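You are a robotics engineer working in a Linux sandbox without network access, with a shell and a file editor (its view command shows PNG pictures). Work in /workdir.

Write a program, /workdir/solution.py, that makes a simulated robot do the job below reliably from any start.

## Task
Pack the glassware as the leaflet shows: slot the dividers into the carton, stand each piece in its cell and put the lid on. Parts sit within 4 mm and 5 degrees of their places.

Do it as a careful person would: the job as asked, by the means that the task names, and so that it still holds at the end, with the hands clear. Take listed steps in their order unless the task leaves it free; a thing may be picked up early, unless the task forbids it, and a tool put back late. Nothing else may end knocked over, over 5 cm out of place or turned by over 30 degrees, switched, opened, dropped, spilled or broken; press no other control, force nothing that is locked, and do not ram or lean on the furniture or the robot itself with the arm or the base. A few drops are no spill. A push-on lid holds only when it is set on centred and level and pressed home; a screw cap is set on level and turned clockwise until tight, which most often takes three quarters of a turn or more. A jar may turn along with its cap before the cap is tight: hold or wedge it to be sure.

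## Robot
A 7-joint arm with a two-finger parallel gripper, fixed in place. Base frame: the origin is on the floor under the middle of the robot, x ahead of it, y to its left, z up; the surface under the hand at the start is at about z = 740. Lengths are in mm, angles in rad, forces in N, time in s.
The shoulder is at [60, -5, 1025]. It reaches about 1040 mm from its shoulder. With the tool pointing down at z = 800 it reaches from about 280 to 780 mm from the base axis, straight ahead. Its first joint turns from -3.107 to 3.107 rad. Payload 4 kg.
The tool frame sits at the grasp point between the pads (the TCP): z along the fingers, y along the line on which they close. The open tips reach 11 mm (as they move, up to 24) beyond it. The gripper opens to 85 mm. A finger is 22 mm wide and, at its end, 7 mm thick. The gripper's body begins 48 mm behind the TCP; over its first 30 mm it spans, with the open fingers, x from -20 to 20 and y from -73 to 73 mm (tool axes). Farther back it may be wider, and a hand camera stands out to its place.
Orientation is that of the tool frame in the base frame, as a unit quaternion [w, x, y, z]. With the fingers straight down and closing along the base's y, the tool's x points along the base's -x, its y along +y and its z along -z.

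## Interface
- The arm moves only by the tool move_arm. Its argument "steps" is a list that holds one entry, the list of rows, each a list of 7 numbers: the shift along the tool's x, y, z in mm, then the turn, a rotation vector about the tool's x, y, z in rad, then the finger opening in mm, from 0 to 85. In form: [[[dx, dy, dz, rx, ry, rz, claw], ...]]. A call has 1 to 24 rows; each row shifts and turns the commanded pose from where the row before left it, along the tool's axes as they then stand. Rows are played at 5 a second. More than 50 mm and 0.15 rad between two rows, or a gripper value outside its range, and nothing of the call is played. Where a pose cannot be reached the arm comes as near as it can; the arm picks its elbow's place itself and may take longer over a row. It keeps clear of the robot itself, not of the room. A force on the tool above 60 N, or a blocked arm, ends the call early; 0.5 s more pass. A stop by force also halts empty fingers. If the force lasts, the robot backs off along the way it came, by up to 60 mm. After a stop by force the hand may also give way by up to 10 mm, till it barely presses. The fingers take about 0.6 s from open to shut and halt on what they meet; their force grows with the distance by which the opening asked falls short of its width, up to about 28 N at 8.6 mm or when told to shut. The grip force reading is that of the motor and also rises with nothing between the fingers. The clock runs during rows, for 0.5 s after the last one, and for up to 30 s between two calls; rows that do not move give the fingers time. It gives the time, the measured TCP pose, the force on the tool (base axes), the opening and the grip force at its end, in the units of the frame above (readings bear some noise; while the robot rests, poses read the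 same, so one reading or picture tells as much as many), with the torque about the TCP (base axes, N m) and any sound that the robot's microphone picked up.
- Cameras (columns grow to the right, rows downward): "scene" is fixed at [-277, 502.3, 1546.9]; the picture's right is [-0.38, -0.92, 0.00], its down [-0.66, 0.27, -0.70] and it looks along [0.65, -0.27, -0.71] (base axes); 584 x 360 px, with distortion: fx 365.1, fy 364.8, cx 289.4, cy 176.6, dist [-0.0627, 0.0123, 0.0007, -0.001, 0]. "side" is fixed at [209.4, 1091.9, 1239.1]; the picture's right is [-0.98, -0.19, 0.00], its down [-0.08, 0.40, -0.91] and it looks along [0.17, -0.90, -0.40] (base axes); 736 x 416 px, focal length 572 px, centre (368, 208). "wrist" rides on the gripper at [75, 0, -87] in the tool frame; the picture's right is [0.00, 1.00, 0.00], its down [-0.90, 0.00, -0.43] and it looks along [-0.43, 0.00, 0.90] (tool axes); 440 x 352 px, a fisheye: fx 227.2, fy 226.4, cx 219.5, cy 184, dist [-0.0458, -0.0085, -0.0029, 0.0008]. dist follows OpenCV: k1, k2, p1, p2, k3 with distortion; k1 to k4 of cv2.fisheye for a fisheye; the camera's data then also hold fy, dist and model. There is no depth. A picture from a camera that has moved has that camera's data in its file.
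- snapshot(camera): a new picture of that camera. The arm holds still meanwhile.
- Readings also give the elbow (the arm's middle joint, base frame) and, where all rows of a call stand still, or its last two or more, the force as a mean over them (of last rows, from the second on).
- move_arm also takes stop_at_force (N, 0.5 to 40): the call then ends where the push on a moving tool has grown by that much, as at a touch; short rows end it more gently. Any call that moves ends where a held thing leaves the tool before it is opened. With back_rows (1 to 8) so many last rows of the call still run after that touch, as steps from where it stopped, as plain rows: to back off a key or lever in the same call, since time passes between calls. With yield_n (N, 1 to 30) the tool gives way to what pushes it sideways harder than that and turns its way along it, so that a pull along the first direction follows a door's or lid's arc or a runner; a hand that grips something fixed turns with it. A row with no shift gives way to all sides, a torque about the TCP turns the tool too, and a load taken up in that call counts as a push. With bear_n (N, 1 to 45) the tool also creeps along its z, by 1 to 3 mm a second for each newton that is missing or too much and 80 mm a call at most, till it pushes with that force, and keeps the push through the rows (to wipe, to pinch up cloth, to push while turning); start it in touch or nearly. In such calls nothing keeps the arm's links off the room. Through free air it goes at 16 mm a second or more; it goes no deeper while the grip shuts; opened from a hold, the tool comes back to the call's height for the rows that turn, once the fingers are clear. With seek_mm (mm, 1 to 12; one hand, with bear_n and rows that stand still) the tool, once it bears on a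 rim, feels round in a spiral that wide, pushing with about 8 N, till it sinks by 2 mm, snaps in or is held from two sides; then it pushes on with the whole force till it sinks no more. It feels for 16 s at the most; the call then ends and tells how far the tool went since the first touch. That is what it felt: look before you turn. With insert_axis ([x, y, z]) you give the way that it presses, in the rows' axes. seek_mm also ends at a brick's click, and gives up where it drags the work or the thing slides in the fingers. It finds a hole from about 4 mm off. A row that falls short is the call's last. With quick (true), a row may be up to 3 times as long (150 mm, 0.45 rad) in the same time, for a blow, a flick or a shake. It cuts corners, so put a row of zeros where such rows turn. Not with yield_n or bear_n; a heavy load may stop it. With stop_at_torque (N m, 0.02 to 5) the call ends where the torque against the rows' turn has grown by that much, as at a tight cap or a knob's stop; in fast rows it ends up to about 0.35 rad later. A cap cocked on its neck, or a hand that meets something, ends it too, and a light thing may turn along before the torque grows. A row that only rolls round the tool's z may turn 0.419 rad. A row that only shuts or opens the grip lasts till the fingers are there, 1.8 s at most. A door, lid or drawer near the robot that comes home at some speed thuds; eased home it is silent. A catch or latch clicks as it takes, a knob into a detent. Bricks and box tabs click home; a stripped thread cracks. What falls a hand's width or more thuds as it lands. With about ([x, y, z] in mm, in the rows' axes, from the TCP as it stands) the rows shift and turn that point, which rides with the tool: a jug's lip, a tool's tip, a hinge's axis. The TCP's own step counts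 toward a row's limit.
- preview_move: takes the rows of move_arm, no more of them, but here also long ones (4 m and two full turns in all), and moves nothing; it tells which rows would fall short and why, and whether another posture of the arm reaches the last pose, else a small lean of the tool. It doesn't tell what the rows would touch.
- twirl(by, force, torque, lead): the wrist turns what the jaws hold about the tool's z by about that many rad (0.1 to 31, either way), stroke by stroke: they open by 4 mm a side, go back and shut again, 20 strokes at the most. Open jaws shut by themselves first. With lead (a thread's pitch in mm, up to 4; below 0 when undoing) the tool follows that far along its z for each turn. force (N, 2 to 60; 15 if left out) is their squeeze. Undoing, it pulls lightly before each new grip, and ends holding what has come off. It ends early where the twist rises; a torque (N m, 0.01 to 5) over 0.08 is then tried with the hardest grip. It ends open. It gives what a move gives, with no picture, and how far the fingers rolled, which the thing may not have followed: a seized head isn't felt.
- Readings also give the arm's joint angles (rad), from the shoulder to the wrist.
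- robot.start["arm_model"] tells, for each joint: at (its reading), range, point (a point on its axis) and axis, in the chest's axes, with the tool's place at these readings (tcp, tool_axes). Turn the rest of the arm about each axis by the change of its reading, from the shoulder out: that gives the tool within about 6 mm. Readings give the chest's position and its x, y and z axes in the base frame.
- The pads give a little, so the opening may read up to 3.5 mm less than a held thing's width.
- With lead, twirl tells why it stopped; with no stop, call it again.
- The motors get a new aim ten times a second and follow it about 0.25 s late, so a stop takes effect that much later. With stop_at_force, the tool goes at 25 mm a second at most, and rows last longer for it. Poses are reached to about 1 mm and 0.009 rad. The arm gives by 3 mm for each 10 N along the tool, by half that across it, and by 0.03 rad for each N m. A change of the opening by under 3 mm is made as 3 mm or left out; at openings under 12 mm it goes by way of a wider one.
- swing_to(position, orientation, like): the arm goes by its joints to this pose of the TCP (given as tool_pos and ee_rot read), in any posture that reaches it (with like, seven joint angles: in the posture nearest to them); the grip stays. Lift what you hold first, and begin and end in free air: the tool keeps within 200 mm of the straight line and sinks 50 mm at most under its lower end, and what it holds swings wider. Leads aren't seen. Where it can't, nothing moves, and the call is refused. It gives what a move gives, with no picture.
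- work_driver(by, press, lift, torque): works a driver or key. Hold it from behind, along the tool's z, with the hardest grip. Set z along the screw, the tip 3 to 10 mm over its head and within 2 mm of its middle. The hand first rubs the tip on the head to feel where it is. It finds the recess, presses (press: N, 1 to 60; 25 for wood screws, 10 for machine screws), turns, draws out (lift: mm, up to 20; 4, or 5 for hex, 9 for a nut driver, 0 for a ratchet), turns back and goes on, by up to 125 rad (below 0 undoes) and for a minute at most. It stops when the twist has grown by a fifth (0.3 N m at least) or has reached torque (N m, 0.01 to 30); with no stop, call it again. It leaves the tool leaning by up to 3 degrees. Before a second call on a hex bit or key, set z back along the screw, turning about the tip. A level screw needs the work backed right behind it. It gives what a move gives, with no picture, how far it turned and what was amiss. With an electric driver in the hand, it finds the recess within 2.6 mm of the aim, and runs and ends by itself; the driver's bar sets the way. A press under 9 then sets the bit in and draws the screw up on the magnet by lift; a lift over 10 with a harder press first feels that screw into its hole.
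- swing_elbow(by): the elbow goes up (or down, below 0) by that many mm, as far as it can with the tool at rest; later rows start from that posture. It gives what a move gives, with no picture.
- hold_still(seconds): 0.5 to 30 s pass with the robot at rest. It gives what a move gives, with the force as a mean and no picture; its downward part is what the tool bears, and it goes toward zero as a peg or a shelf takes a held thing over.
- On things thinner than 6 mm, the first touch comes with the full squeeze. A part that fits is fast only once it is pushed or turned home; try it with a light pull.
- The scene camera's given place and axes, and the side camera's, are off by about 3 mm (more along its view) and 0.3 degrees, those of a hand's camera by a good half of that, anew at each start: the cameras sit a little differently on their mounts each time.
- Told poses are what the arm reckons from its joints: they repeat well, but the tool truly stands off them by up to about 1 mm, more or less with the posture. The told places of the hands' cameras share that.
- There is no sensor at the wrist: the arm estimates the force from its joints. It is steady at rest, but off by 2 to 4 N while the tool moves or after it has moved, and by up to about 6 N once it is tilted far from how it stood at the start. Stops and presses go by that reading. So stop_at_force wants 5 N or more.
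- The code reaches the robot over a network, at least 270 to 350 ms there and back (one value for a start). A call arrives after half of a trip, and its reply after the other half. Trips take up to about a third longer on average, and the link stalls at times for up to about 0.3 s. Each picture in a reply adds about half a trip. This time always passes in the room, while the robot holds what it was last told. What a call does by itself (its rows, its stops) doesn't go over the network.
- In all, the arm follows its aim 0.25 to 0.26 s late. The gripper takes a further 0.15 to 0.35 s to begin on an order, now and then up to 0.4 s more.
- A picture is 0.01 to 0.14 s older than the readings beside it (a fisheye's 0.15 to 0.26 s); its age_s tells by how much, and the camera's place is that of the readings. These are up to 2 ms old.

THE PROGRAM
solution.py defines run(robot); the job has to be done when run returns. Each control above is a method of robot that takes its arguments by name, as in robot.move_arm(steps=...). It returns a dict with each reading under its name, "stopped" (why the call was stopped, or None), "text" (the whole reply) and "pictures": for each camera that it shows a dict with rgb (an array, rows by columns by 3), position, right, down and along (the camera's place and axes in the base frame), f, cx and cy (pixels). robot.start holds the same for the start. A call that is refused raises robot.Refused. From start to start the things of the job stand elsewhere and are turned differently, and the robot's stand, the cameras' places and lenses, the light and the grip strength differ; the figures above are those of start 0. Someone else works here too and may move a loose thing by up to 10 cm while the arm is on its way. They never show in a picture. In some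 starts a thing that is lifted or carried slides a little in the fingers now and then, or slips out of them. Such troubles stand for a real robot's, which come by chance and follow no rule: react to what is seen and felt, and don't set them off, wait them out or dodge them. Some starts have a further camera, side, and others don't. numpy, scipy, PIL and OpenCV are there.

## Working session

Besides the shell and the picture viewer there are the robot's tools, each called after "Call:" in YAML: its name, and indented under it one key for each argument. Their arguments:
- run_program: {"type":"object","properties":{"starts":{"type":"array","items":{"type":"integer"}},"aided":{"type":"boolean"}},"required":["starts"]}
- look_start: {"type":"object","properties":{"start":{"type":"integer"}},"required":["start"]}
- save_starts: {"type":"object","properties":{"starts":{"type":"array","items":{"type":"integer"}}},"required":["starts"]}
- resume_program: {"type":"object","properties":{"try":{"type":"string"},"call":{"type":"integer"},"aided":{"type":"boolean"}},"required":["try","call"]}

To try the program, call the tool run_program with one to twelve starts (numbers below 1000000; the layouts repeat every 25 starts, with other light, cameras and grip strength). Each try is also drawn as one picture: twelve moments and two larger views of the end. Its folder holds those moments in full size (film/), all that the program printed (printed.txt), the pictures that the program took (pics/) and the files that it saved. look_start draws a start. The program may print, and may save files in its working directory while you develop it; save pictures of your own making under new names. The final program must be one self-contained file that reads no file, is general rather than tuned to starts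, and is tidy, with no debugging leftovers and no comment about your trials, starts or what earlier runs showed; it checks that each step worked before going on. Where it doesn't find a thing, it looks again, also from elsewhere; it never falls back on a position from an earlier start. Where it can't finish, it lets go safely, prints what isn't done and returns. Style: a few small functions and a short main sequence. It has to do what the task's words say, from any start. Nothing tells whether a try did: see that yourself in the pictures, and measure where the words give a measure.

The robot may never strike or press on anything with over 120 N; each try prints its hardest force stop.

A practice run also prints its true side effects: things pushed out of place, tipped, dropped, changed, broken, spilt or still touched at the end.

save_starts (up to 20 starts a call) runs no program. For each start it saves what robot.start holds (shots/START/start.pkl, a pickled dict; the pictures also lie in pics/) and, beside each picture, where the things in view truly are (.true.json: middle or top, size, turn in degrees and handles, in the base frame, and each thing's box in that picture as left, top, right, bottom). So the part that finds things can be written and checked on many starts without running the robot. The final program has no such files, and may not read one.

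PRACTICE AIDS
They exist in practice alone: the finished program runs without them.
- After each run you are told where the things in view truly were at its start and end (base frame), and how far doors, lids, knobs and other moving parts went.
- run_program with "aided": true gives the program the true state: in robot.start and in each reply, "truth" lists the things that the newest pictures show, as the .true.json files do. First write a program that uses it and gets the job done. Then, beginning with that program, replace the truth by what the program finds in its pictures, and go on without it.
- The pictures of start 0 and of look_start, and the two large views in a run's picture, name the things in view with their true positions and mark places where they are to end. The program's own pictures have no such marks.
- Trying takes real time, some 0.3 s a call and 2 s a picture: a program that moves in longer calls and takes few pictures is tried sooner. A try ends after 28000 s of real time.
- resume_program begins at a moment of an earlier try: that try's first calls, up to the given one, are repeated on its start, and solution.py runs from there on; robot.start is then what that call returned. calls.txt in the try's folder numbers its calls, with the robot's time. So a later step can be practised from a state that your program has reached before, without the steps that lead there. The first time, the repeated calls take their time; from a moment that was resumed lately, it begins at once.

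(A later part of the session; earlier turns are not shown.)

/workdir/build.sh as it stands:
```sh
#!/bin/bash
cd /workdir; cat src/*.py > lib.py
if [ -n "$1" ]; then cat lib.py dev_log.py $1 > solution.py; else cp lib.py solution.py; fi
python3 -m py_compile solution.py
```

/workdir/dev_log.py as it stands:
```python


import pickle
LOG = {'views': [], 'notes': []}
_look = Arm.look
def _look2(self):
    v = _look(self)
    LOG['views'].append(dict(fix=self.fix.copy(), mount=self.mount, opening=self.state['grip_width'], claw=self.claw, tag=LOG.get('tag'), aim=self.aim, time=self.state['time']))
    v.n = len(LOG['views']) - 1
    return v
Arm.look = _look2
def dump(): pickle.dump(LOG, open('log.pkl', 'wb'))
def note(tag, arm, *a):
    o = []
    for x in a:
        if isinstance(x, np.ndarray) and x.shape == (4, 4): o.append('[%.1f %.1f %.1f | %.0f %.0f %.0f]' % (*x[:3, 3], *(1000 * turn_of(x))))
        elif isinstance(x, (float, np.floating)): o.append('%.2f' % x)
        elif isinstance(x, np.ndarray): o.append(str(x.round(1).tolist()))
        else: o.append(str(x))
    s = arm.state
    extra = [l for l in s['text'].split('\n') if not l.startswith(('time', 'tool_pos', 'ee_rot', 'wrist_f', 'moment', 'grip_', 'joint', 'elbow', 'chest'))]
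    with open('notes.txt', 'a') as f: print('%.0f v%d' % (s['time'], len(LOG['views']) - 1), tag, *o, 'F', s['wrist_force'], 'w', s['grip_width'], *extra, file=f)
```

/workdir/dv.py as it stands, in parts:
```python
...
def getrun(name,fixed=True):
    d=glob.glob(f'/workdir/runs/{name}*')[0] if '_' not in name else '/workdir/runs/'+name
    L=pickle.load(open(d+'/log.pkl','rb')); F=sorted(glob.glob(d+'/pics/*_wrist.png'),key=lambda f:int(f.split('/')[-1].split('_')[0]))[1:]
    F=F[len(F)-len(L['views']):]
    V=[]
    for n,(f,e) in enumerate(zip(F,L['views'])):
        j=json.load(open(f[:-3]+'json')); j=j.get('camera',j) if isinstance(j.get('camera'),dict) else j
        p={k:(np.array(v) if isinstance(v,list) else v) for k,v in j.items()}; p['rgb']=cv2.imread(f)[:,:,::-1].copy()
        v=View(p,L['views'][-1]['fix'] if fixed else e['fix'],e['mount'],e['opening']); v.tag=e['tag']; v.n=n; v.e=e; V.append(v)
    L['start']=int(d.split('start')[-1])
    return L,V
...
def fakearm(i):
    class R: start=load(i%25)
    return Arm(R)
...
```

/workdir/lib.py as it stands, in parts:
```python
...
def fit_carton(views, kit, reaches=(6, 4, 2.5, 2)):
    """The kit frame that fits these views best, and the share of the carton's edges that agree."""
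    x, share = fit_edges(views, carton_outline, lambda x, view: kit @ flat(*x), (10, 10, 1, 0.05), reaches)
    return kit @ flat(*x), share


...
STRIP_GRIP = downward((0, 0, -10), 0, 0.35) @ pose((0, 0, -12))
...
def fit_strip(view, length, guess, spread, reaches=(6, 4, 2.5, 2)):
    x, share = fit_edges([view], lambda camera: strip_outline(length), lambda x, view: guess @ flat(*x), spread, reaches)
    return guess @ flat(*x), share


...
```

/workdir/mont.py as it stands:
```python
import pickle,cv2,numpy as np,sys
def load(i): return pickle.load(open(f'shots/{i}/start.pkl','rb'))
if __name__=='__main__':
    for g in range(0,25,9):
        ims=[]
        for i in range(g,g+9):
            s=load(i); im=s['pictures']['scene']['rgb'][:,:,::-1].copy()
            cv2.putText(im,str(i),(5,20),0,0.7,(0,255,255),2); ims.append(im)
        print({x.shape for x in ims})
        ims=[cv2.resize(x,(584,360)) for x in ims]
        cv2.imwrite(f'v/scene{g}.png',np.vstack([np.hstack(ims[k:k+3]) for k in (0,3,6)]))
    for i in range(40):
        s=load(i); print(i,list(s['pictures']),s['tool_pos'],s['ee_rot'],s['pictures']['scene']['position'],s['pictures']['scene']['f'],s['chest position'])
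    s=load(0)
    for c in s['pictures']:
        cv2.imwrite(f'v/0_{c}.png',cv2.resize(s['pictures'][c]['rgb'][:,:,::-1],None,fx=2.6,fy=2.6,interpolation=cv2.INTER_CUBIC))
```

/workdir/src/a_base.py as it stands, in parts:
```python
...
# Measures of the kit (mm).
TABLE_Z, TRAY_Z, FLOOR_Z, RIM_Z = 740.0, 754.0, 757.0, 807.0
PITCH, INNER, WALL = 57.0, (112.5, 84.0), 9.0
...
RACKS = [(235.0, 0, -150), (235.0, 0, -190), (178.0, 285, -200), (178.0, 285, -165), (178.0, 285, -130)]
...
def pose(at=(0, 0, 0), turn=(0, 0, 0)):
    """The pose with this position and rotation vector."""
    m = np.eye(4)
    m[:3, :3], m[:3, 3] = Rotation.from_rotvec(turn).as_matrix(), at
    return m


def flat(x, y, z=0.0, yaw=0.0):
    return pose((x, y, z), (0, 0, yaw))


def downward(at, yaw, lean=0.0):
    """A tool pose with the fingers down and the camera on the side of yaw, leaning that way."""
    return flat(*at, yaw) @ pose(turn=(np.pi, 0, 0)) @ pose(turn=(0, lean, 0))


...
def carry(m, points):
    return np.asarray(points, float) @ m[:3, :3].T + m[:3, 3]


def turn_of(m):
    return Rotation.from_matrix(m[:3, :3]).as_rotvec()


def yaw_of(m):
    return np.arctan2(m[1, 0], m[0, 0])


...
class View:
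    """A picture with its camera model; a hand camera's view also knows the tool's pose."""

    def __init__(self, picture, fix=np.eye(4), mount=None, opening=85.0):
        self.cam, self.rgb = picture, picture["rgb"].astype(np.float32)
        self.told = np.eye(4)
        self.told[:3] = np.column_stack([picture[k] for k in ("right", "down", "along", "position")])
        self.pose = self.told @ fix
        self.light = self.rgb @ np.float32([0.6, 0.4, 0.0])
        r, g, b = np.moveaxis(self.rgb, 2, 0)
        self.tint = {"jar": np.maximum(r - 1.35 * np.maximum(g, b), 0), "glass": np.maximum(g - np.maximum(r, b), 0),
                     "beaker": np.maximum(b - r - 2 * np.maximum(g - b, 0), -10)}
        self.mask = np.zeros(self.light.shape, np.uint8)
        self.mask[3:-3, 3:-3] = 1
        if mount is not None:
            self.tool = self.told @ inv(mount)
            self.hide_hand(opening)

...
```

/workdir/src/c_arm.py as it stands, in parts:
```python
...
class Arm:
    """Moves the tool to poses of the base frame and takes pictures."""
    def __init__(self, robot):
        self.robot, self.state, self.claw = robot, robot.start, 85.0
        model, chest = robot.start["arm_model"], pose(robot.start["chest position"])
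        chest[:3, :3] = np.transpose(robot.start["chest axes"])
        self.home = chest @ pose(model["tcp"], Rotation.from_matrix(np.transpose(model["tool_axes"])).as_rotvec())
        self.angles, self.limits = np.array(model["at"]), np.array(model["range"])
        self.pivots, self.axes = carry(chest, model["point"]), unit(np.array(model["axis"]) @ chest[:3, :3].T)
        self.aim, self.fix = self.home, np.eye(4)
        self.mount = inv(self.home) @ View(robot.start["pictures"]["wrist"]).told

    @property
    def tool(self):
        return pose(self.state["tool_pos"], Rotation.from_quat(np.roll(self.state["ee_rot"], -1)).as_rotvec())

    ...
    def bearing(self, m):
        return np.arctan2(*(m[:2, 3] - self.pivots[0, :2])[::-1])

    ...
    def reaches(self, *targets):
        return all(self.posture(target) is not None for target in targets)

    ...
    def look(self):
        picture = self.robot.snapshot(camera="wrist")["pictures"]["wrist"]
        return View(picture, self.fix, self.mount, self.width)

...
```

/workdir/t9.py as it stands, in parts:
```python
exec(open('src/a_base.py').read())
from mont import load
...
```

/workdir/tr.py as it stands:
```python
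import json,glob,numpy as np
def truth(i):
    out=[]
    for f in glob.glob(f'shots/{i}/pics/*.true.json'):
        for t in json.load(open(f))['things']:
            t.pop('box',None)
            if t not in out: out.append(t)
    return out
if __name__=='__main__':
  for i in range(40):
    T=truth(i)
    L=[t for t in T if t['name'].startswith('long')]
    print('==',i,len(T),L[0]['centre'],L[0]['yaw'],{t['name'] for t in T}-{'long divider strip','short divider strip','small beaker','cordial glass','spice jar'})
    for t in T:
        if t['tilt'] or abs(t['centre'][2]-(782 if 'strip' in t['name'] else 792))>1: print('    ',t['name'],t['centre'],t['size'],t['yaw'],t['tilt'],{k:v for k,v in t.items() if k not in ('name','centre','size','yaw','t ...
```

View /workdir/v/a.png

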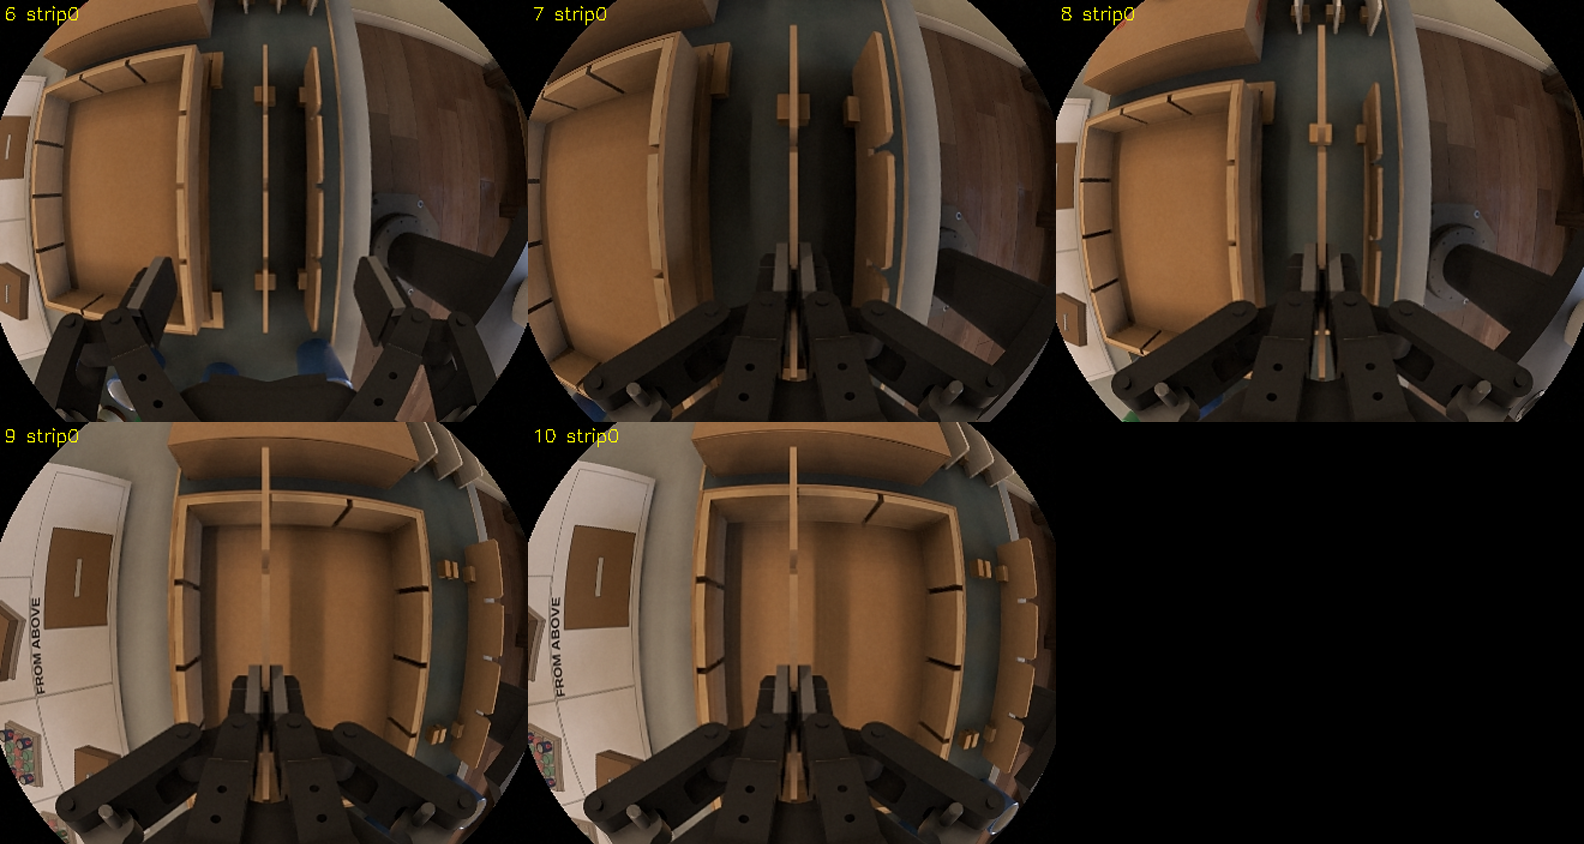

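```bash
cd /workdir && cat runs/011_start102/printed.txt | head -30; cat > t23.py <<'E'
exec(open('/workdir/dv.py').read().split("if __name__")[0])
def s(x): return '[%.1f %.1f %.1f | %.0f %.0f %.0f]' % (*x[:3, 3], *(1000 * turn_of(x)))
for r in ('011_start102','011_start7','011_start13'):
    L,V=getrun(r); kit=L['kit']; print(r,'fix',s(V[-1].e['fix']),'kit',s(kit))
    for k in range(2 if r!='011_start102' else 1):
        b=6+6*k
        length,x,y=RACKS[k]
        st=kit@flat(x,y,810)
        s0,sh=fit_strip(V[b],length,st,(4,4,.1,.03),(10,6,4,2.5,2)); print(' rack',s(inv(st)@s0),sh)
        s1,sh=fit_strip(V[b+1],length,s0,(4,4,.1,.03)); print(' closed',s(inv(st)@s1),sh, 'inhand',s(inv(V[b+1].tool)@s1@STRIP_GRIP))
        for j in (2,3,4):
            v=V[b+j]
            h,sh=fit_strip(v,length,v.tool@inv(V[b+1].tool)@s1,(2,2,.1,.03)); print('  v',j,'inhand',s(inv(v.tool)@h@STRIP_GRIP),'%.2f'%sh,end=' ')
            if j>2:
                k2,sh=fit_carton([v],kit); print('carton',s(inv(kit)@k2),'%.2f'%sh,'strip in carton',s(inv(k2)@h))
            else: print()
E
python3 t23.py; cat shots/2/*.true.json shots/2/pics/*scene.true.json 2>/dev/null | head -c 1500
```

```text
a divider does not enter
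011_start102 fix [-0.9 0.6 0.4 | -7 2 1] kit [628.3 319.8 -1.0 | 0 0 -786]
 rack [1.1 -0.1 -0.0 | 0 0 -1] 0.9615384615384616
 closed [-0.4 0.4 -0.0 | 0 0 -1] 1.0 inhand [1.5 1.7 -0.9 | 2 4 1]
  v 2 inhand [1.6 1.7 -0.9 | 3 4 1] 0.91 
  v 3 inhand [1.3 1.7 -1.0 | 3 4 1] 0.73 carton [0.1 -0.4 0.2 | 0 0 2] 0.82 strip in carton [-1.7 31.0 871.7 | 0 0 -2]
  v 4 inhand [1.6 1.7 -0.8 | 3 4 0] 0.77 carton [0.3 0.1 0.0 | 0 0 0] 0.88 strip in carton [-2.4 30.2 861.6 | -2 -10 1]
011_start7 fix [1.6 -1.5 -0.6 | -2 -1 1] kit [521.1 -219.5 -0.3 | 0 0 -1570]
 rack [-0.6 -0.0 -0.0 | 0 0 0] 1.0
 closed [-1.2 0.5 -0.0 | 0 0 4] 1.0 inhand [-1.9 0.6 -0.1 | 1 5 -6]
  v 2 inhand [-1.5 0.4 -0.0 | -0 5 -3] 0.95 
  v 3 inhand [-1.7 0.6 -0.1 | 0 5 -5] 0.68 carton [0.1 -0.4 0.0 | 0 0 1] 0.91 strip in carton [-1.3 29.8 871.9 | 5 -1 4]
  v 4 inhand [-1.9 0.4 -0.1 | -1 5 -2] 0.73 carton [-0.0 0.7 -0.1 | 0 0 1] 0.90 strip in carton [-1.7 28.7 854.6 | 5 -1 0]
 rack [-0.3 0.2 -0.0 | 0 0 1] 1.0
 closed [-1.0 0.7 -0.0 | 0 0 2] 1.0 inhand [-0.9 0.5 0.1 | 5 2 -2]
  v 2 inhand [-0.8 0.4 0.1 | 5 2 -1] 0.95 
  v 3 inhand [-0.9 0.4 0.1 | 5 2 -2] 0.73 carton [-0.0 0.6 -0.3 | 0 0 -0] 0.79 strip in carton [-0.8 -27.7 872.5 | 1 -0 3]
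  v 4 inhand [-0.9 0.6 0.1 | 6 2 -3] 0.73 carton [-0.2 0.9 -0.4 | 0 0 -1] 0.77 strip in carton [-0.7 -27.8 853.9 | 1 -0 4]
011_start13 fix [-0.7 -1.6 0.1 | -0 -1 -2] kit [666.2 140.8 0.3 | 0 0 -785]
 rack [-0.4 0.1 -0.0 | 0 0 -1] 1.0
 closed [-0.8 0.5 -0.0 | 0 0 4] 1.0 inhand [-1.7 0.3 -1.0 | 4 -1 -1]
  v 2 inhand [-1.6 0.3 -0.9 | 4 -1 -2] 0.91 
  v 3 inhand [-1.7 0.4 -1.0 | 5 -1 -4] 0.95 carton [-0.1 0.1 0.5 | 0 0 2] 0.83 strip in carton [-0.2 28.8 871.3 | -0 0 5]
  v 4 inhand [-1.7 0.4 -1.0 | 4 -1 -3] 0.95 carton [0.0 -0.1 0.3 | 0 0 5] 0.81 strip in carton [-0.8 29.0 854.2 | -1 1 1]
 rack [-0.1 0.4 -0.0 | 0 0 1] 1.0
 closed [-0.5 1.0 -0.0 | 0 0 2] 1.0 inhand [-2.7 0.3 -0.5 | 4 2 -1]
  v 2 inhand [-2.6 0.3 -0.4 | 5 2 -3] 0.91 
  v 3 inhand [-2.8 0.4 -0.5 | 6 2 -4] 0.91 carton [0.1 0.5 0.4 | 0 0 4] 0.73 strip in carton [-1.2 -28.1 872.1 | 2 -2 2]
  v 4 inhand [-2.8 0.3 -0.5 | 5 2 -3] 1.00 carton [-0.1 1.0 -0.2 | 0 0 -1] 0.80 strip in carton [-0.5 -28.0 854.4 | 2 -3 5]
{"time_s": 0.0, "things": [{"name": "long divider strip", "centre": [495.0, 184.0, 782.0], "size": [235.0, 3.0, 56.0], "yaw": -45.0, "tilt": 0, "foot_top_z": [754.0, 810.0], "box": [293, 170, 321, 213]}, {"name": "long divider strip", "centre": [523.0, 212.0, 782.0], "size": [235.0, 3.0, 56.0], "yaw": -45.0, "tilt": 0, "foot_top_z": [754.0, 810.0], "box": [283, 167, 312, 209]}, {"name": "short divider strip", "centre": [689.0, -25.0, 782.0], "size": [178.0, 3.0, 56.0], "yaw": -45.0, "tilt": 0, "foot_top_z": [754.0, 810.0], "box": [330, 139, 349, 170]}, {"name": "short divider strip", "centre": [714.0, 0.0, 782.0], "size": [178.0, 3.0, 56.0], "yaw": -45.0, "tilt": 0, "foot_top_z": [754.0, 810.0], "box": [323, 137, 341, 167]}, {"name": "short divider strip", "centre": [739.0, 25.0, 782.0], "size": [178.0, 3.0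, 56.0], "yaw": -45.0, "tilt": 0, "foot_top_z": [754.0, 810.0], "box": [316, 134, 335, 165]}, {"name": "small beaker", "centre": [362.0, 298.0, 792.0], "size": [46.0, 46.0, 76.0], "yaw": 80.0, "tilt": 0, "foot_top_z": [754.0, 830.0], "box": [283, 207, 295, 230]}, {"name": "small beaker", "centre": [412.0, 393.0, 792.0], "size": [46.0, 46.0, 76.0], "yaw": 121.0, "tilt": 0, "foot_top_z": [754.0, 830.0], "box": [254, 203, 266, 225]}, {"name": "small beaker", "centre": [481.0, 445.0, 792.0], "size": [46.0, 46.0, 76.0], "yaw": -45.0, "tilt": 0, "foot_top_z": [754.0, 830.0], "box": [236, 194, 248, 216]}, {"name": "small beaker", "centre": [552.0, 495.0, 792.0], "size": [46.0, 46.
```

```bash
cd /workdir && cat > t24.py <<'E'
exec(open('/workdir/dv.py').read().split("if __name__")[0])
def s(x): return '[%.2f %.2f %.2f | %.1f %.1f %.1f]' % (*x[:3, 3], *(1000 * turn_of(x)))
for i in (0,1,2,7,13,27):
    class R: start=load(i)
    a=Arm(R); print(i,s(inv(a.home)@a.tool),s(a.mount), R.start['tool_pos'],R.start['ee_rot'],R.start['arm_model']['tcp'],R.start['arm_model']['tool_axes'],R.start['chest position'])
print(R.start['pictures']['wrist'].keys()); print({k:v for k,v in R.start['pictures']['wrist'].items() if k!='rgb'})
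for r in ('011_start102','011_start7','011_start13'):
    L,V=getrun(r)
    print(s(V[0].e['mount']))
    for v in V[6:11]: print('  ',s(inv(v.e['aim'])@v.tool))
E
python3 t24.py; head -c 1500 runs/011_start102/calls.txt
```

```text
0 [-0.10 -0.20 -0.20 | -0.3 -0.1 -1.0] [76.01 1.65 -85.99 | -349.7 -348.9 1541.1] [421.1, 184.5, 1046.6] [0.0, -0.001, 1.0, 0.0] [421.1, 184.7, 21.7] [[-1.0, -0.001, 0.0001], [-0.001, 1.0, -0.0003], [-0.0001, -0.0003, -1.0]] [-0.1, 0.0, 1024.7]
1 [-0.28 -0.02 0.00 | 0.5 0.4 0.7] [75.59 1.13 -85.93 | -348.7 -348.0 1543.9] [455.8, 296.2, 1028.9] [0.0, 0.001, 1.0, 0.0] [455.6, 296.3, 4.0] [[-1.0, 0.0009, -0.0004], [0.0009, 1.0, 0.0005], [0.0004, 0.0005, -1.0]] [-0.2, 0.1, 1024.9]
2 [0.30 0.10 -0.00 | -0.7 -0.9 -0.4] [76.80 -0.77 -86.09 | -349.3 -349.8 1542.2] [476.6, 191.1, 1012.6] [0.001, 0.001, 1.0, 0.001] [476.6, 191.1, -12.1] [[-1.0, 0.0024, -0.0011], [0.0024, 1.0, 0.0013], [0.0011, 0.0013, -1.0]] [0.3, -0.1, 1024.7]
7 [-0.00 -0.00 0.20 | 0.4 -0.1 0.4] [73.81 0.06 -85.89 | -349.7 -348.0 1542.3] [486.2, -152.7, 1052.0] [0.0, 0.0, 1.0, 0.0] [486.2, -152.8, 27.2] [[-1.0, -0.0004, 0.0001], [-0.0004, 1.0, 0.0004], [-0.0001, 0.0004, -1.0]] [-0.0, 0.1, 1025.0]
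13 [0.20 0.00 0.30 | 1.0 0.6 0.7] [73.85 0.02 -86.24 | -349.7 -349.5 1543.1] [495.0, -223.9, 1034.0] [0.0, 0.001, 1.0, -0.001] [495.1, -224.0, 9.4] [[-1.0, 0.0013, -0.0006], [0.0013, 1.0, -0.001], [0.0006, -0.001, -1.0]] [0.1, 0.1, 1024.9]
27 [-0.00 -0.10 0.10 | -0.2 0.7 1.1] [74.14 1.02 -85.75 | -347.1 -347.5 1543.0] [206.9, 314.2, 1113.3] [0.0, 0.001, 1.0, 0.0] [206.8, 314.2, 88.5] [[-1.0, 0.0009, -0.0007], [0.0009, 1.0, -0.0002], [0.0007, -0.0002, -1.0]] [0.1, 0.1, 1024.9]
dict_keys(['position', 'right', 'down', 'along', 'f', 'cx', 'cy', 'fy', 'dist', 'model', 'age_s', 'rgb'])
{'position': array([ 132.7,  315.4, 1199.1]), 'right': array([ 0.001,  1.   , -0.   ]), 'down': array([ 0.903, -0.001,  0.429]), 'along': array([ 0.429, -0.001, -0.903]), 'f': 227.2, 'cx': 219.5, 'cy': 184.0, 'fy': 226.4, 'dist': array([-0.046, -0.009, -0.003,  0.001]), 'model': 'fisheye', 'age_s': 0.209}
[76.00 1.70 -85.90 | -348.2 -348.7 1542.6]
   [-2.80 -2.36 -0.23 | -1.1 -3.9 0.6]
   [-2.89 -2.17 0.36 | -2.4 -4.0 -1.3]
   [-3.51 -1.90 -0.52 | -2.0 -4.2 -1.5]
   [-3.43 -2.06 0.32 | -0.1 -1.3 -0.5]
   [-3.11 -2.37 -0.62 | -1.5 0.1 0.5]
[73.81 0.06 -85.89 | -349.7 -348.0 1542.3]
   [1.20 -1.17 -0.87 | -2.4 -0.8 0.7]
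   [1.27 -1.05 -0.10 | 0.3 -4.9 3.0]
   [0.59 -0.90 0.29 | -1.4 -0.2 0.3]
   [0.51 -1.12 0.35 | 3.1 -1.0 -0.7]
   [0.34 -1.34 -0.20 | 3.2 -1.0 -0.1]
[73.85 0.02 -86.24 | -349.7 -349.5 1543.1]
   [1.90 -1.08 0.01 | 0.4 1.4 -2.0]
   [1.36 -0.59 0.83 | -2.2 1.0 -3.1]
   [1.74 -1.10 0.51 | -2.4 0.1 -2.6]
   [1.41 -0.57 1.14 | 3.2 0.5 -3.5]
   [1.08 -0.40 0.74 | 2.3 0.1 -2.0]
1 9.7 s swing_to
2 10.1 s snapshot
3 17.6 s swing_to
4 17.9 s snapshot
5 23.9 s swing_to
6 24.3 s snapshot
7 28.2 s swing_to
8 28.5 s snapshot
9 32.8 s swing_to
10 33.1 s snapshot
11 39.1 s swing_to
12 39.6 s snapshot
13 43.5 s swing_to
14 43.8 s snapshot
15 45.9 s move_arm
16 48.3 s move_arm
17 49.8 s move_arm
18 50.1 s snapshot
19 52.2 s move_arm
20 52.6 s snapshot
21 55.6 s move_arm
22 55.9 s snapshot
23 57.5 s move_arm
24 61.1 s move_arm
25 62.6 s move_arm
26 62.9 s snapshot
```

```bash
cd /workdir && grep -n "snapshot" arm.py x.py runs/00*/solution.py | head -5; cat runs/011_start102/pics/000_wrist.json; echo; cat runs/011_start102/pics/003_wrist.json; echo; ls runs
```

```text
arm.py:27:        r=s.r.snapshot(camera=c); pic=dict(r['pictures'][c]); pic['tool_pos']=s.last['tool_pos'];pic['ee_rot']=s.last['ee_rot'];pic['q']=s.last['joint angles'];pic['truth']=r.get('truth'); s.log.append(pic); return pic
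runs/004_start0/solution.py:25:        r=s.r.snapshot(camera=c); s.log.append(r); return r
runs/005_start0/solution.py:107:        r=s.r.snapshot(camera=c); pic=dict(r['pictures'][c]); pic['tool_pos']=s.last['tool_pos'];pic['ee_rot']=s.last['ee_rot'];pic['q']=s.last['joint angles'];pic['truth']=r.get('truth'); s.log.append(pic); return pic
runs/006_start0/solution.py:107:        r=s.r.snapshot(camera=c); pic=dict(r['pictures'][c]); pic['tool_pos']=s.last['tool_pos'];pic['ee_rot']=s.last['ee_rot'];pic['q']=s.last['joint angles'];pic['truth']=r.get('truth'); s.log.append(pic); return pic
runs/007_start0/solution.py:107:        r=s.r.snapshot(camera=c); pic=dict(r['pictures'][c]); pic['tool_pos']=s.last['tool_pos'];pic['ee_rot']=s.last['ee_rot'];pic['q']=s.last['joint angles'];pic['truth']=r.get('truth'); s.log.append(pic); return pic
{"position": [383.9, 10.7, 1179.7], "right": [0.0008, 1.0, 0.0003], "down": [0.9029, -0.0009, 0.4298], "along": [0.4298, -0.0001, -0.9029], "f": 227.2, "cx": 219.5, "cy": 184.0, "fy": 226.4, "dist": [-0.0458, -0.0085, -0.0029, 0.0008], "model": "fisheye", "age_s": 0.199}
{"position": [653.2, 341.4, 1167.9], "right": [0.501, -0.8655, 0.0018], "down": [-0.8136, -0.4703, 0.3419], "along": [-0.295, -0.1728, -0.9397], "f": 227.2, "cx": 219.5, "cy": 184.0, "fy": 226.4, "dist": [-0.0458, -0.0085, -0.0029, 0.0008], "model": "fisheye", "age_s": 0.198}
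002_start1
004_start0
005_start0
006_start0
007_start0
008_start0
009_start1
009_start13
009_start24
010_start12
010_start17
010_start18
010_start20
010_start22
010_start23
011_start102
011_start13
011_start7
```

```bash
cd /workdir && cat tr.py; echo ----; cat t21.py | head -50; echo ----; cat t22.py | head -40; echo; cat t19.py
```

```text
import json,glob,numpy as np
def truth(i):
    out=[]
    for f in glob.glob(f'shots/{i}/pics/*.true.json'):
        for t in json.load(open(f))['things']:
            t.pop('box',None)
            if t not in out: out.append(t)
    return out
if __name__=='__main__':
  for i in range(40):
    T=truth(i)
    L=[t for t in T if t['name'].startswith('long')]
    print('==',i,len(T),L[0]['centre'],L[0]['yaw'],{t['name'] for t in T}-{'long divider strip','short divider strip','small beaker','cordial glass','spice jar'})
    for t in T:
        if t['tilt'] or abs(t['centre'][2]-(782 if 'strip' in t['name'] else 792))>1: print('    ',t['name'],t['centre'],t['size'],t['yaw'],t['tilt'],{k:v for k,v in t.items() if k not in ('name','centre','size','yaw','tilt')})
----
exec(open('/workdir/dv.py').read().split("if __name__")[0])
def strip_outline(length,ends=(1,-1)):
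    h=length/2
    return np.vstack([edge((-h+6,1.5*s,0),(h-6,1.5*s,0),24,RISE,(0,-s,0)) for s in (1,-1)]+[edge((s*h,-.3,-3),(s*h,.3,-3),2,RISE,(-s,0,0)) for s in ends])
for r in sorted(glob.glob('runs/009*')+glob.glob('runs/010*')):
    L,V=getrun(r[5:]); R=[v for v in V if v.tag=='rack']; o=[]
    for v,k in zip(R,(0,0,3,3)):
        G=L['kit']@flat(*RACKS[k][1:],810); oo=[]
        for e in ((1,),(-1,)):
            x,sh=fit_edges([v],lambda c:strip_outline(RACKS[k][0],e),lambda x,v:G@flat(*x),(4,4,.1,.03)); oo.append(x[0])
        o.append(f'{oo[0]:5.1f} {oo[1]:5.1f} v{x[1]:5.1f} a{x[3]*1000:3.0f} {sh:.2f}')
    print(L['start'],' | '.join(o))
----
exec(open('/workdir/dv.py').read().split("if __name__")[0])
ims=[]
for i in range(25):
    s=load(i); t=[t for t in truth(i) if t['name'].startswith('long')][0]; K=flat(*t['centre'][:2],0,np.radians(t['yaw']))@flat(0,190)
    v=View(s['pictures']['scene'])
    x,y=np.meshgrid(np.arange(-680,300,2.8),np.arange(420,-260,-2.8)); G=carry(K,np.dstack([x,y,0*x+745]))
    im=v.sample(v.rgb,G)[0][:,:,::-1].astype(np.uint8).copy()
    for u in range(-600,300,100):
        for w in range(-200,420,100): cv2.circle(im,(int((u+680)/2.8),int((420-w)/2.8)),1 if (u,w)!=(-200,100) else 3,(255,255,0),-1)
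    cv2.putText(im,str(i),(3,16),0,0.55,(0,255,255),1); ims.append(im)
m.mont(ims,'v/a.png',5,1.05)

exec(open('/workdir/dv.py').read().split("if __name__")[0])
def rect(a,b,z,n,kind,inward):
    C=np.array([(a,b,z),(-a,b,z),(-a,-b,z),(a,-b,z)])
    return np.vstack([edge(C[i],C[i-1],n[i%2],kind,unit(-(C[i]+C[i-1])*(1,1,0))*inward) for i in range(4)])
runs=[getrun(r[5:]) for r in sorted(glob.glob('runs/009*')+glob.glob('runs/010*'))]
for L,V in runs:
    W=[v for v in V if v.tag=='lid']; v=W[0]
    yaws=np.radians(np.arange(0,180,7.5)); bars=[balanced(d<-1,abs(d-9)<5) for _,d in (bar_measures(50,8,y) for y in yaws)]
    pk=figure_peaks(v,np.log(v.rgb[...,2]+10),plan_grid(L['kit']@flat(300,0)@flat(0,0,0,-yaw_of(L['kit'])),250,2,850),bars,.4)
    def tan(p):
        G=flat(*p[0][:2],822,yaws[p[1]]); P=carry(G,box_points((-110,25,0),(110,85,0),15)*np.array([1,1,1])[None]); P2=carry(G,box_points((-110,-25,0),(110,-85,0),15))
        c,s=v.sample(v.rgb,np.array([P,P2])); w=(c[...,0]-c[...,2])/(c[...,0]+10); return np.mean((w>.33)&(c[...,1]>.55*c[...,0])&(c[...,0]>80))
    print('   ',[round(float(tan(p)),2) for p in pk]); pk.sort(key=lambda p:-tan(p))
    G=flat(*pk[0][0][:2],822,yaws[pk[0][1]])
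    x=np.r_[np.zeros(6),125.5,97,50,8,27,0,0]
    def model(x):
        H=rect(x[8],x[9],x[10],(2,10),RISE,1); H[:,:2]+=x[11:13]
        return rect(x[6],x[7],0,(12,16),RISE,1),H
    for reach in (10,6,4,2.5,2,2):
        P=G@pose(x[:3],x[3:6]); F=[]
        for v in W:
            for j,(E,im) in enumerate(zip(model(x),(np.maximum(v.rgb[...,0]-v.rgb[...,2],0),v.rgb[...,2].copy()))):
                p,px,n,_=match(v,im,E,P,reach); idx=[np.argmin(norm(E[:,:3]-q,axis=1)) for q in p]; F.append((v,j,idx,px,n))
        def res(x):
            P=G@pose(x[:3],x[3:6]); M=model(x)
            return np.concatenate([((v.project(carry(P,M[j][idx,:3]))-px)*n).sum(1)/.4 for v,j,idx,px,n in F]+[(x[6:]-[125.5,97,50,8,27,0,0])/5])
        r=least_squares(res,x,loss='cauchy',x_scale='jac',max_nfev=15); x=r.x
    P=inv(L['kit'])@G@pose(x[:3],x[3:6]); print(L['start'],len(pk),P[:3,3],np.degrees(yaw_of(P)).round(1),P[:2,2],x[6:].round(1),np.median(abs(r.fun)).round(2))
```

```bash
cd /workdir && python3 - <<'E'
import re
def sub(f,a,b):
    s=open(f).read(); assert a in s,(f,a); open(f,'w').write(s.replace(a,b))
sub('src/a_base.py','def __init__(self, picture, fix=np.eye(4), mount=None, opening=85.0):','def __init__(self, picture, fix=np.eye(4), tool=None, opening=85.0):')
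sub('src/a_base.py','''        self.told = np.eye(4)
        self.told[:3] = np.column_stack([picture[k] for k in ("right", "down", "along", "position")])
        self.pose = self.told @ fix
''','''        told = np.eye(4)
        told[:3] = np.column_stack([picture[k] for k in ("right", "down", "along", "position")])
        self.pose, self.tool = told @ fix, tool
''')
sub('src/a_base.py','''        if mount is not None:
            self.tool = self.told @ inv(mount)
''','''        if tool is not None:
''')
sub('src/a_base.py','754.0, 757.0','754.0, 758.0')
sub('src/c_arm.py','''        self.mount = inv(self.home) @ View(robot.start["pictures"]["wrist"]).told
''','')
sub('src/c_arm.py','self.fix, self.mount, self.width','self.fix, self.tool, self.width')
sub('dev_log.py','mount=self.mount','tool=self.tool')
sub('dv.py',"v=View(p,L['views'][-1]['fix'] if fixed else e['fix'],e['mount'],e['opening'])","v=View(p,L['views'][-1]['fix'] if fixed else e['fix'],e['tool'] if 'tool' in e else e['aim'],e['opening'])")
E
./build.sh; cat > t25.py <<'E'
exec(open('/workdir/dv.py').read().split("if __name__")[0])
for i in range(25):
    a=fakearm(i); T=truth(i); t=[t for t in T if t['name'].startswith('long')]
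    c=np.mean([x['centre'][:2] for x in t],0); yaw=np.radians(t[0]['yaw'])
    K=flat(*c,0,yaw)@flat(0,170)
    if norm(K[:2,3])<norm(c): K=flat(*c,0,yaw+np.pi)@flat(0,170)
    def minlean(p,yaws):
        for l in np.arange(0,1,.1):
            n=sum(a.reaches(downward(p,y,l),downward(p+(0,0,100),y,l)) for y in yaws)
            if n: return '%d/%d'%(round(l*10),n)
        return 'X'
    cells=[minlean(carry(K,(x,y,837)),yaw_of(K)+np.pi/4+np.arange(4)*np.pi/2) for x,y in ((85,57),(-85,57))]
    P=[x for x in T if 'strip' not in x['name']]
    st=[minlean(np.array([*x['centre'][:2],833.]),np.arange(8)*np.pi/4) for x in P if x['centre'][2]>780]
    ly=[]
    for x in P:
        if x['centre'][2]<780:
            d=sorted(norm(np.subtract(x['centre'][:2],y['centre'][:2])) for y in P if y is not x)[0]
            q=carry(inv(K),x['centre']); ly.append('%s(%d,%d) d%d r%d b%d %s'%(x['name'][0],q[0],q[1],d,norm(np.subtract(x['centre'][:2],(60,-5))),np.degrees(a.bearing(pose(x['centre']))),minlean(np.array(x['centre'],float),np.arange(8)*np.pi/4)))
    print(i,'r%d b%d y%d'%(norm(K[:2,3]-(60,-5)),np.degrees(a.bearing(K)),np.degrees(yaw_of(K))+90),cells,[s for s in st if s!='0/8'],' '.join(ly))
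E
python3 t25.py
```

```text
0 r545 b31 y44 ['0/4', '0/4'] ['0/7'] 
1 r609 b59 y90 ['1/2', '0/4'] ['0/7', '0/7', '0/7', '0/7', '1/3'] 
2 r654 b29 y44 ['2/1', '0/4'] ['1/3', '2/2'] 
3 r642 b19 y44 ['2/1', '0/4'] [] s(-506,-95) d142 r538 b70 0/8 s(-290,190) d126 r772 b46 2/1
4 r558 b26 y44 ['0/4', '0/4'] [] s(-510,-186) d144 r481 b89 0/7 s(-346,191) d193 r742 b58 1/2
5 r606 b27 y44 ['0/4', '0/4'] [] 
6 r622 b23 y44 ['1/1', '0/4'] [] c(-260,189) d171 r771 b47 2/1 s(-510,-104) d155 r555 b75 0/8
7 r507 b-25 y0 ['0/4', '0/4'] [] c(-277,199) d157 r662 b5 0/8
8 r606 b27 y44 ['0/4', '0/4'] ['2/2'] c(-310,203) d159 r796 b54 3/1
9 r545 b31 y44 ['0/4', '0/4'] [] 
10 r622 b23 y44 ['1/1', '0/4'] [] 
11 r643 b33 y44 ['1/1', '0/4'] ['1/3', '1/1'] c(-516,-155) d113 r616 b84 0/7
12 r585 b63 y90 ['0/4', '0/4'] ['0/7', '0/7', '0/7', '0/7', '0/7', '0/7'] c(-520,68) d142 r647 b113 3/2
13 r622 b13 y44 ['1/1', '0/4'] [] s(-507,11) d176 r572 b63 0/8
14 r622 b23 y44 ['1/1', '0/4'] [] 
15 r488 b-20 y0 ['0/4', '0/4'] [] c(-506,-132) d106 r472 b45 0/8
16 r576 b21 y44 ['0/4', '0/4'] [] c(-286,185) d151 r719 b49 1/4 s(-510,-147) d135 r478 b81 0/7
17 r597 b17 y44 ['0/4', '0/4'] [] c(-423,204) d169 r750 b56 2/3
18 r507 b-25 y0 ['0/4', '0/4'] [] c(-530,-51) d178 r515 b37 0/8 c(-270,180) d137 r642 b4 0/8
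19 r558 b26 y44 ['0/4', '0/4'] [] c(-517,-125) d152 r530 b85 0/7 c(-386,204) d221 r765 b60 2/2
20 r597 b17 y44 ['0/4', '0/4'] [] c(-529,-123) d177 r481 b77 0/8 c(-255,207) d138 r738 b43 1/3
21 r587 b-38 y0 ['0/4', '0/4'] [] 
22 r606 b27 y44 ['0/4', '0/4'] [] c(-375,207) d207 r813 b59 4/2 s(-513,-93) d157 r593 b79 0/8
23 r642 b19 y44 ['2/1', '0/4'] [] c(-518,-31) d86 r602 b68 0/8 c(-303,199) d151 r781 b46 3/2 s(-514,55) d86 r680 b65 0/8
24 r507 b-25 y0 ['0/4', '0/4'] [] 
```

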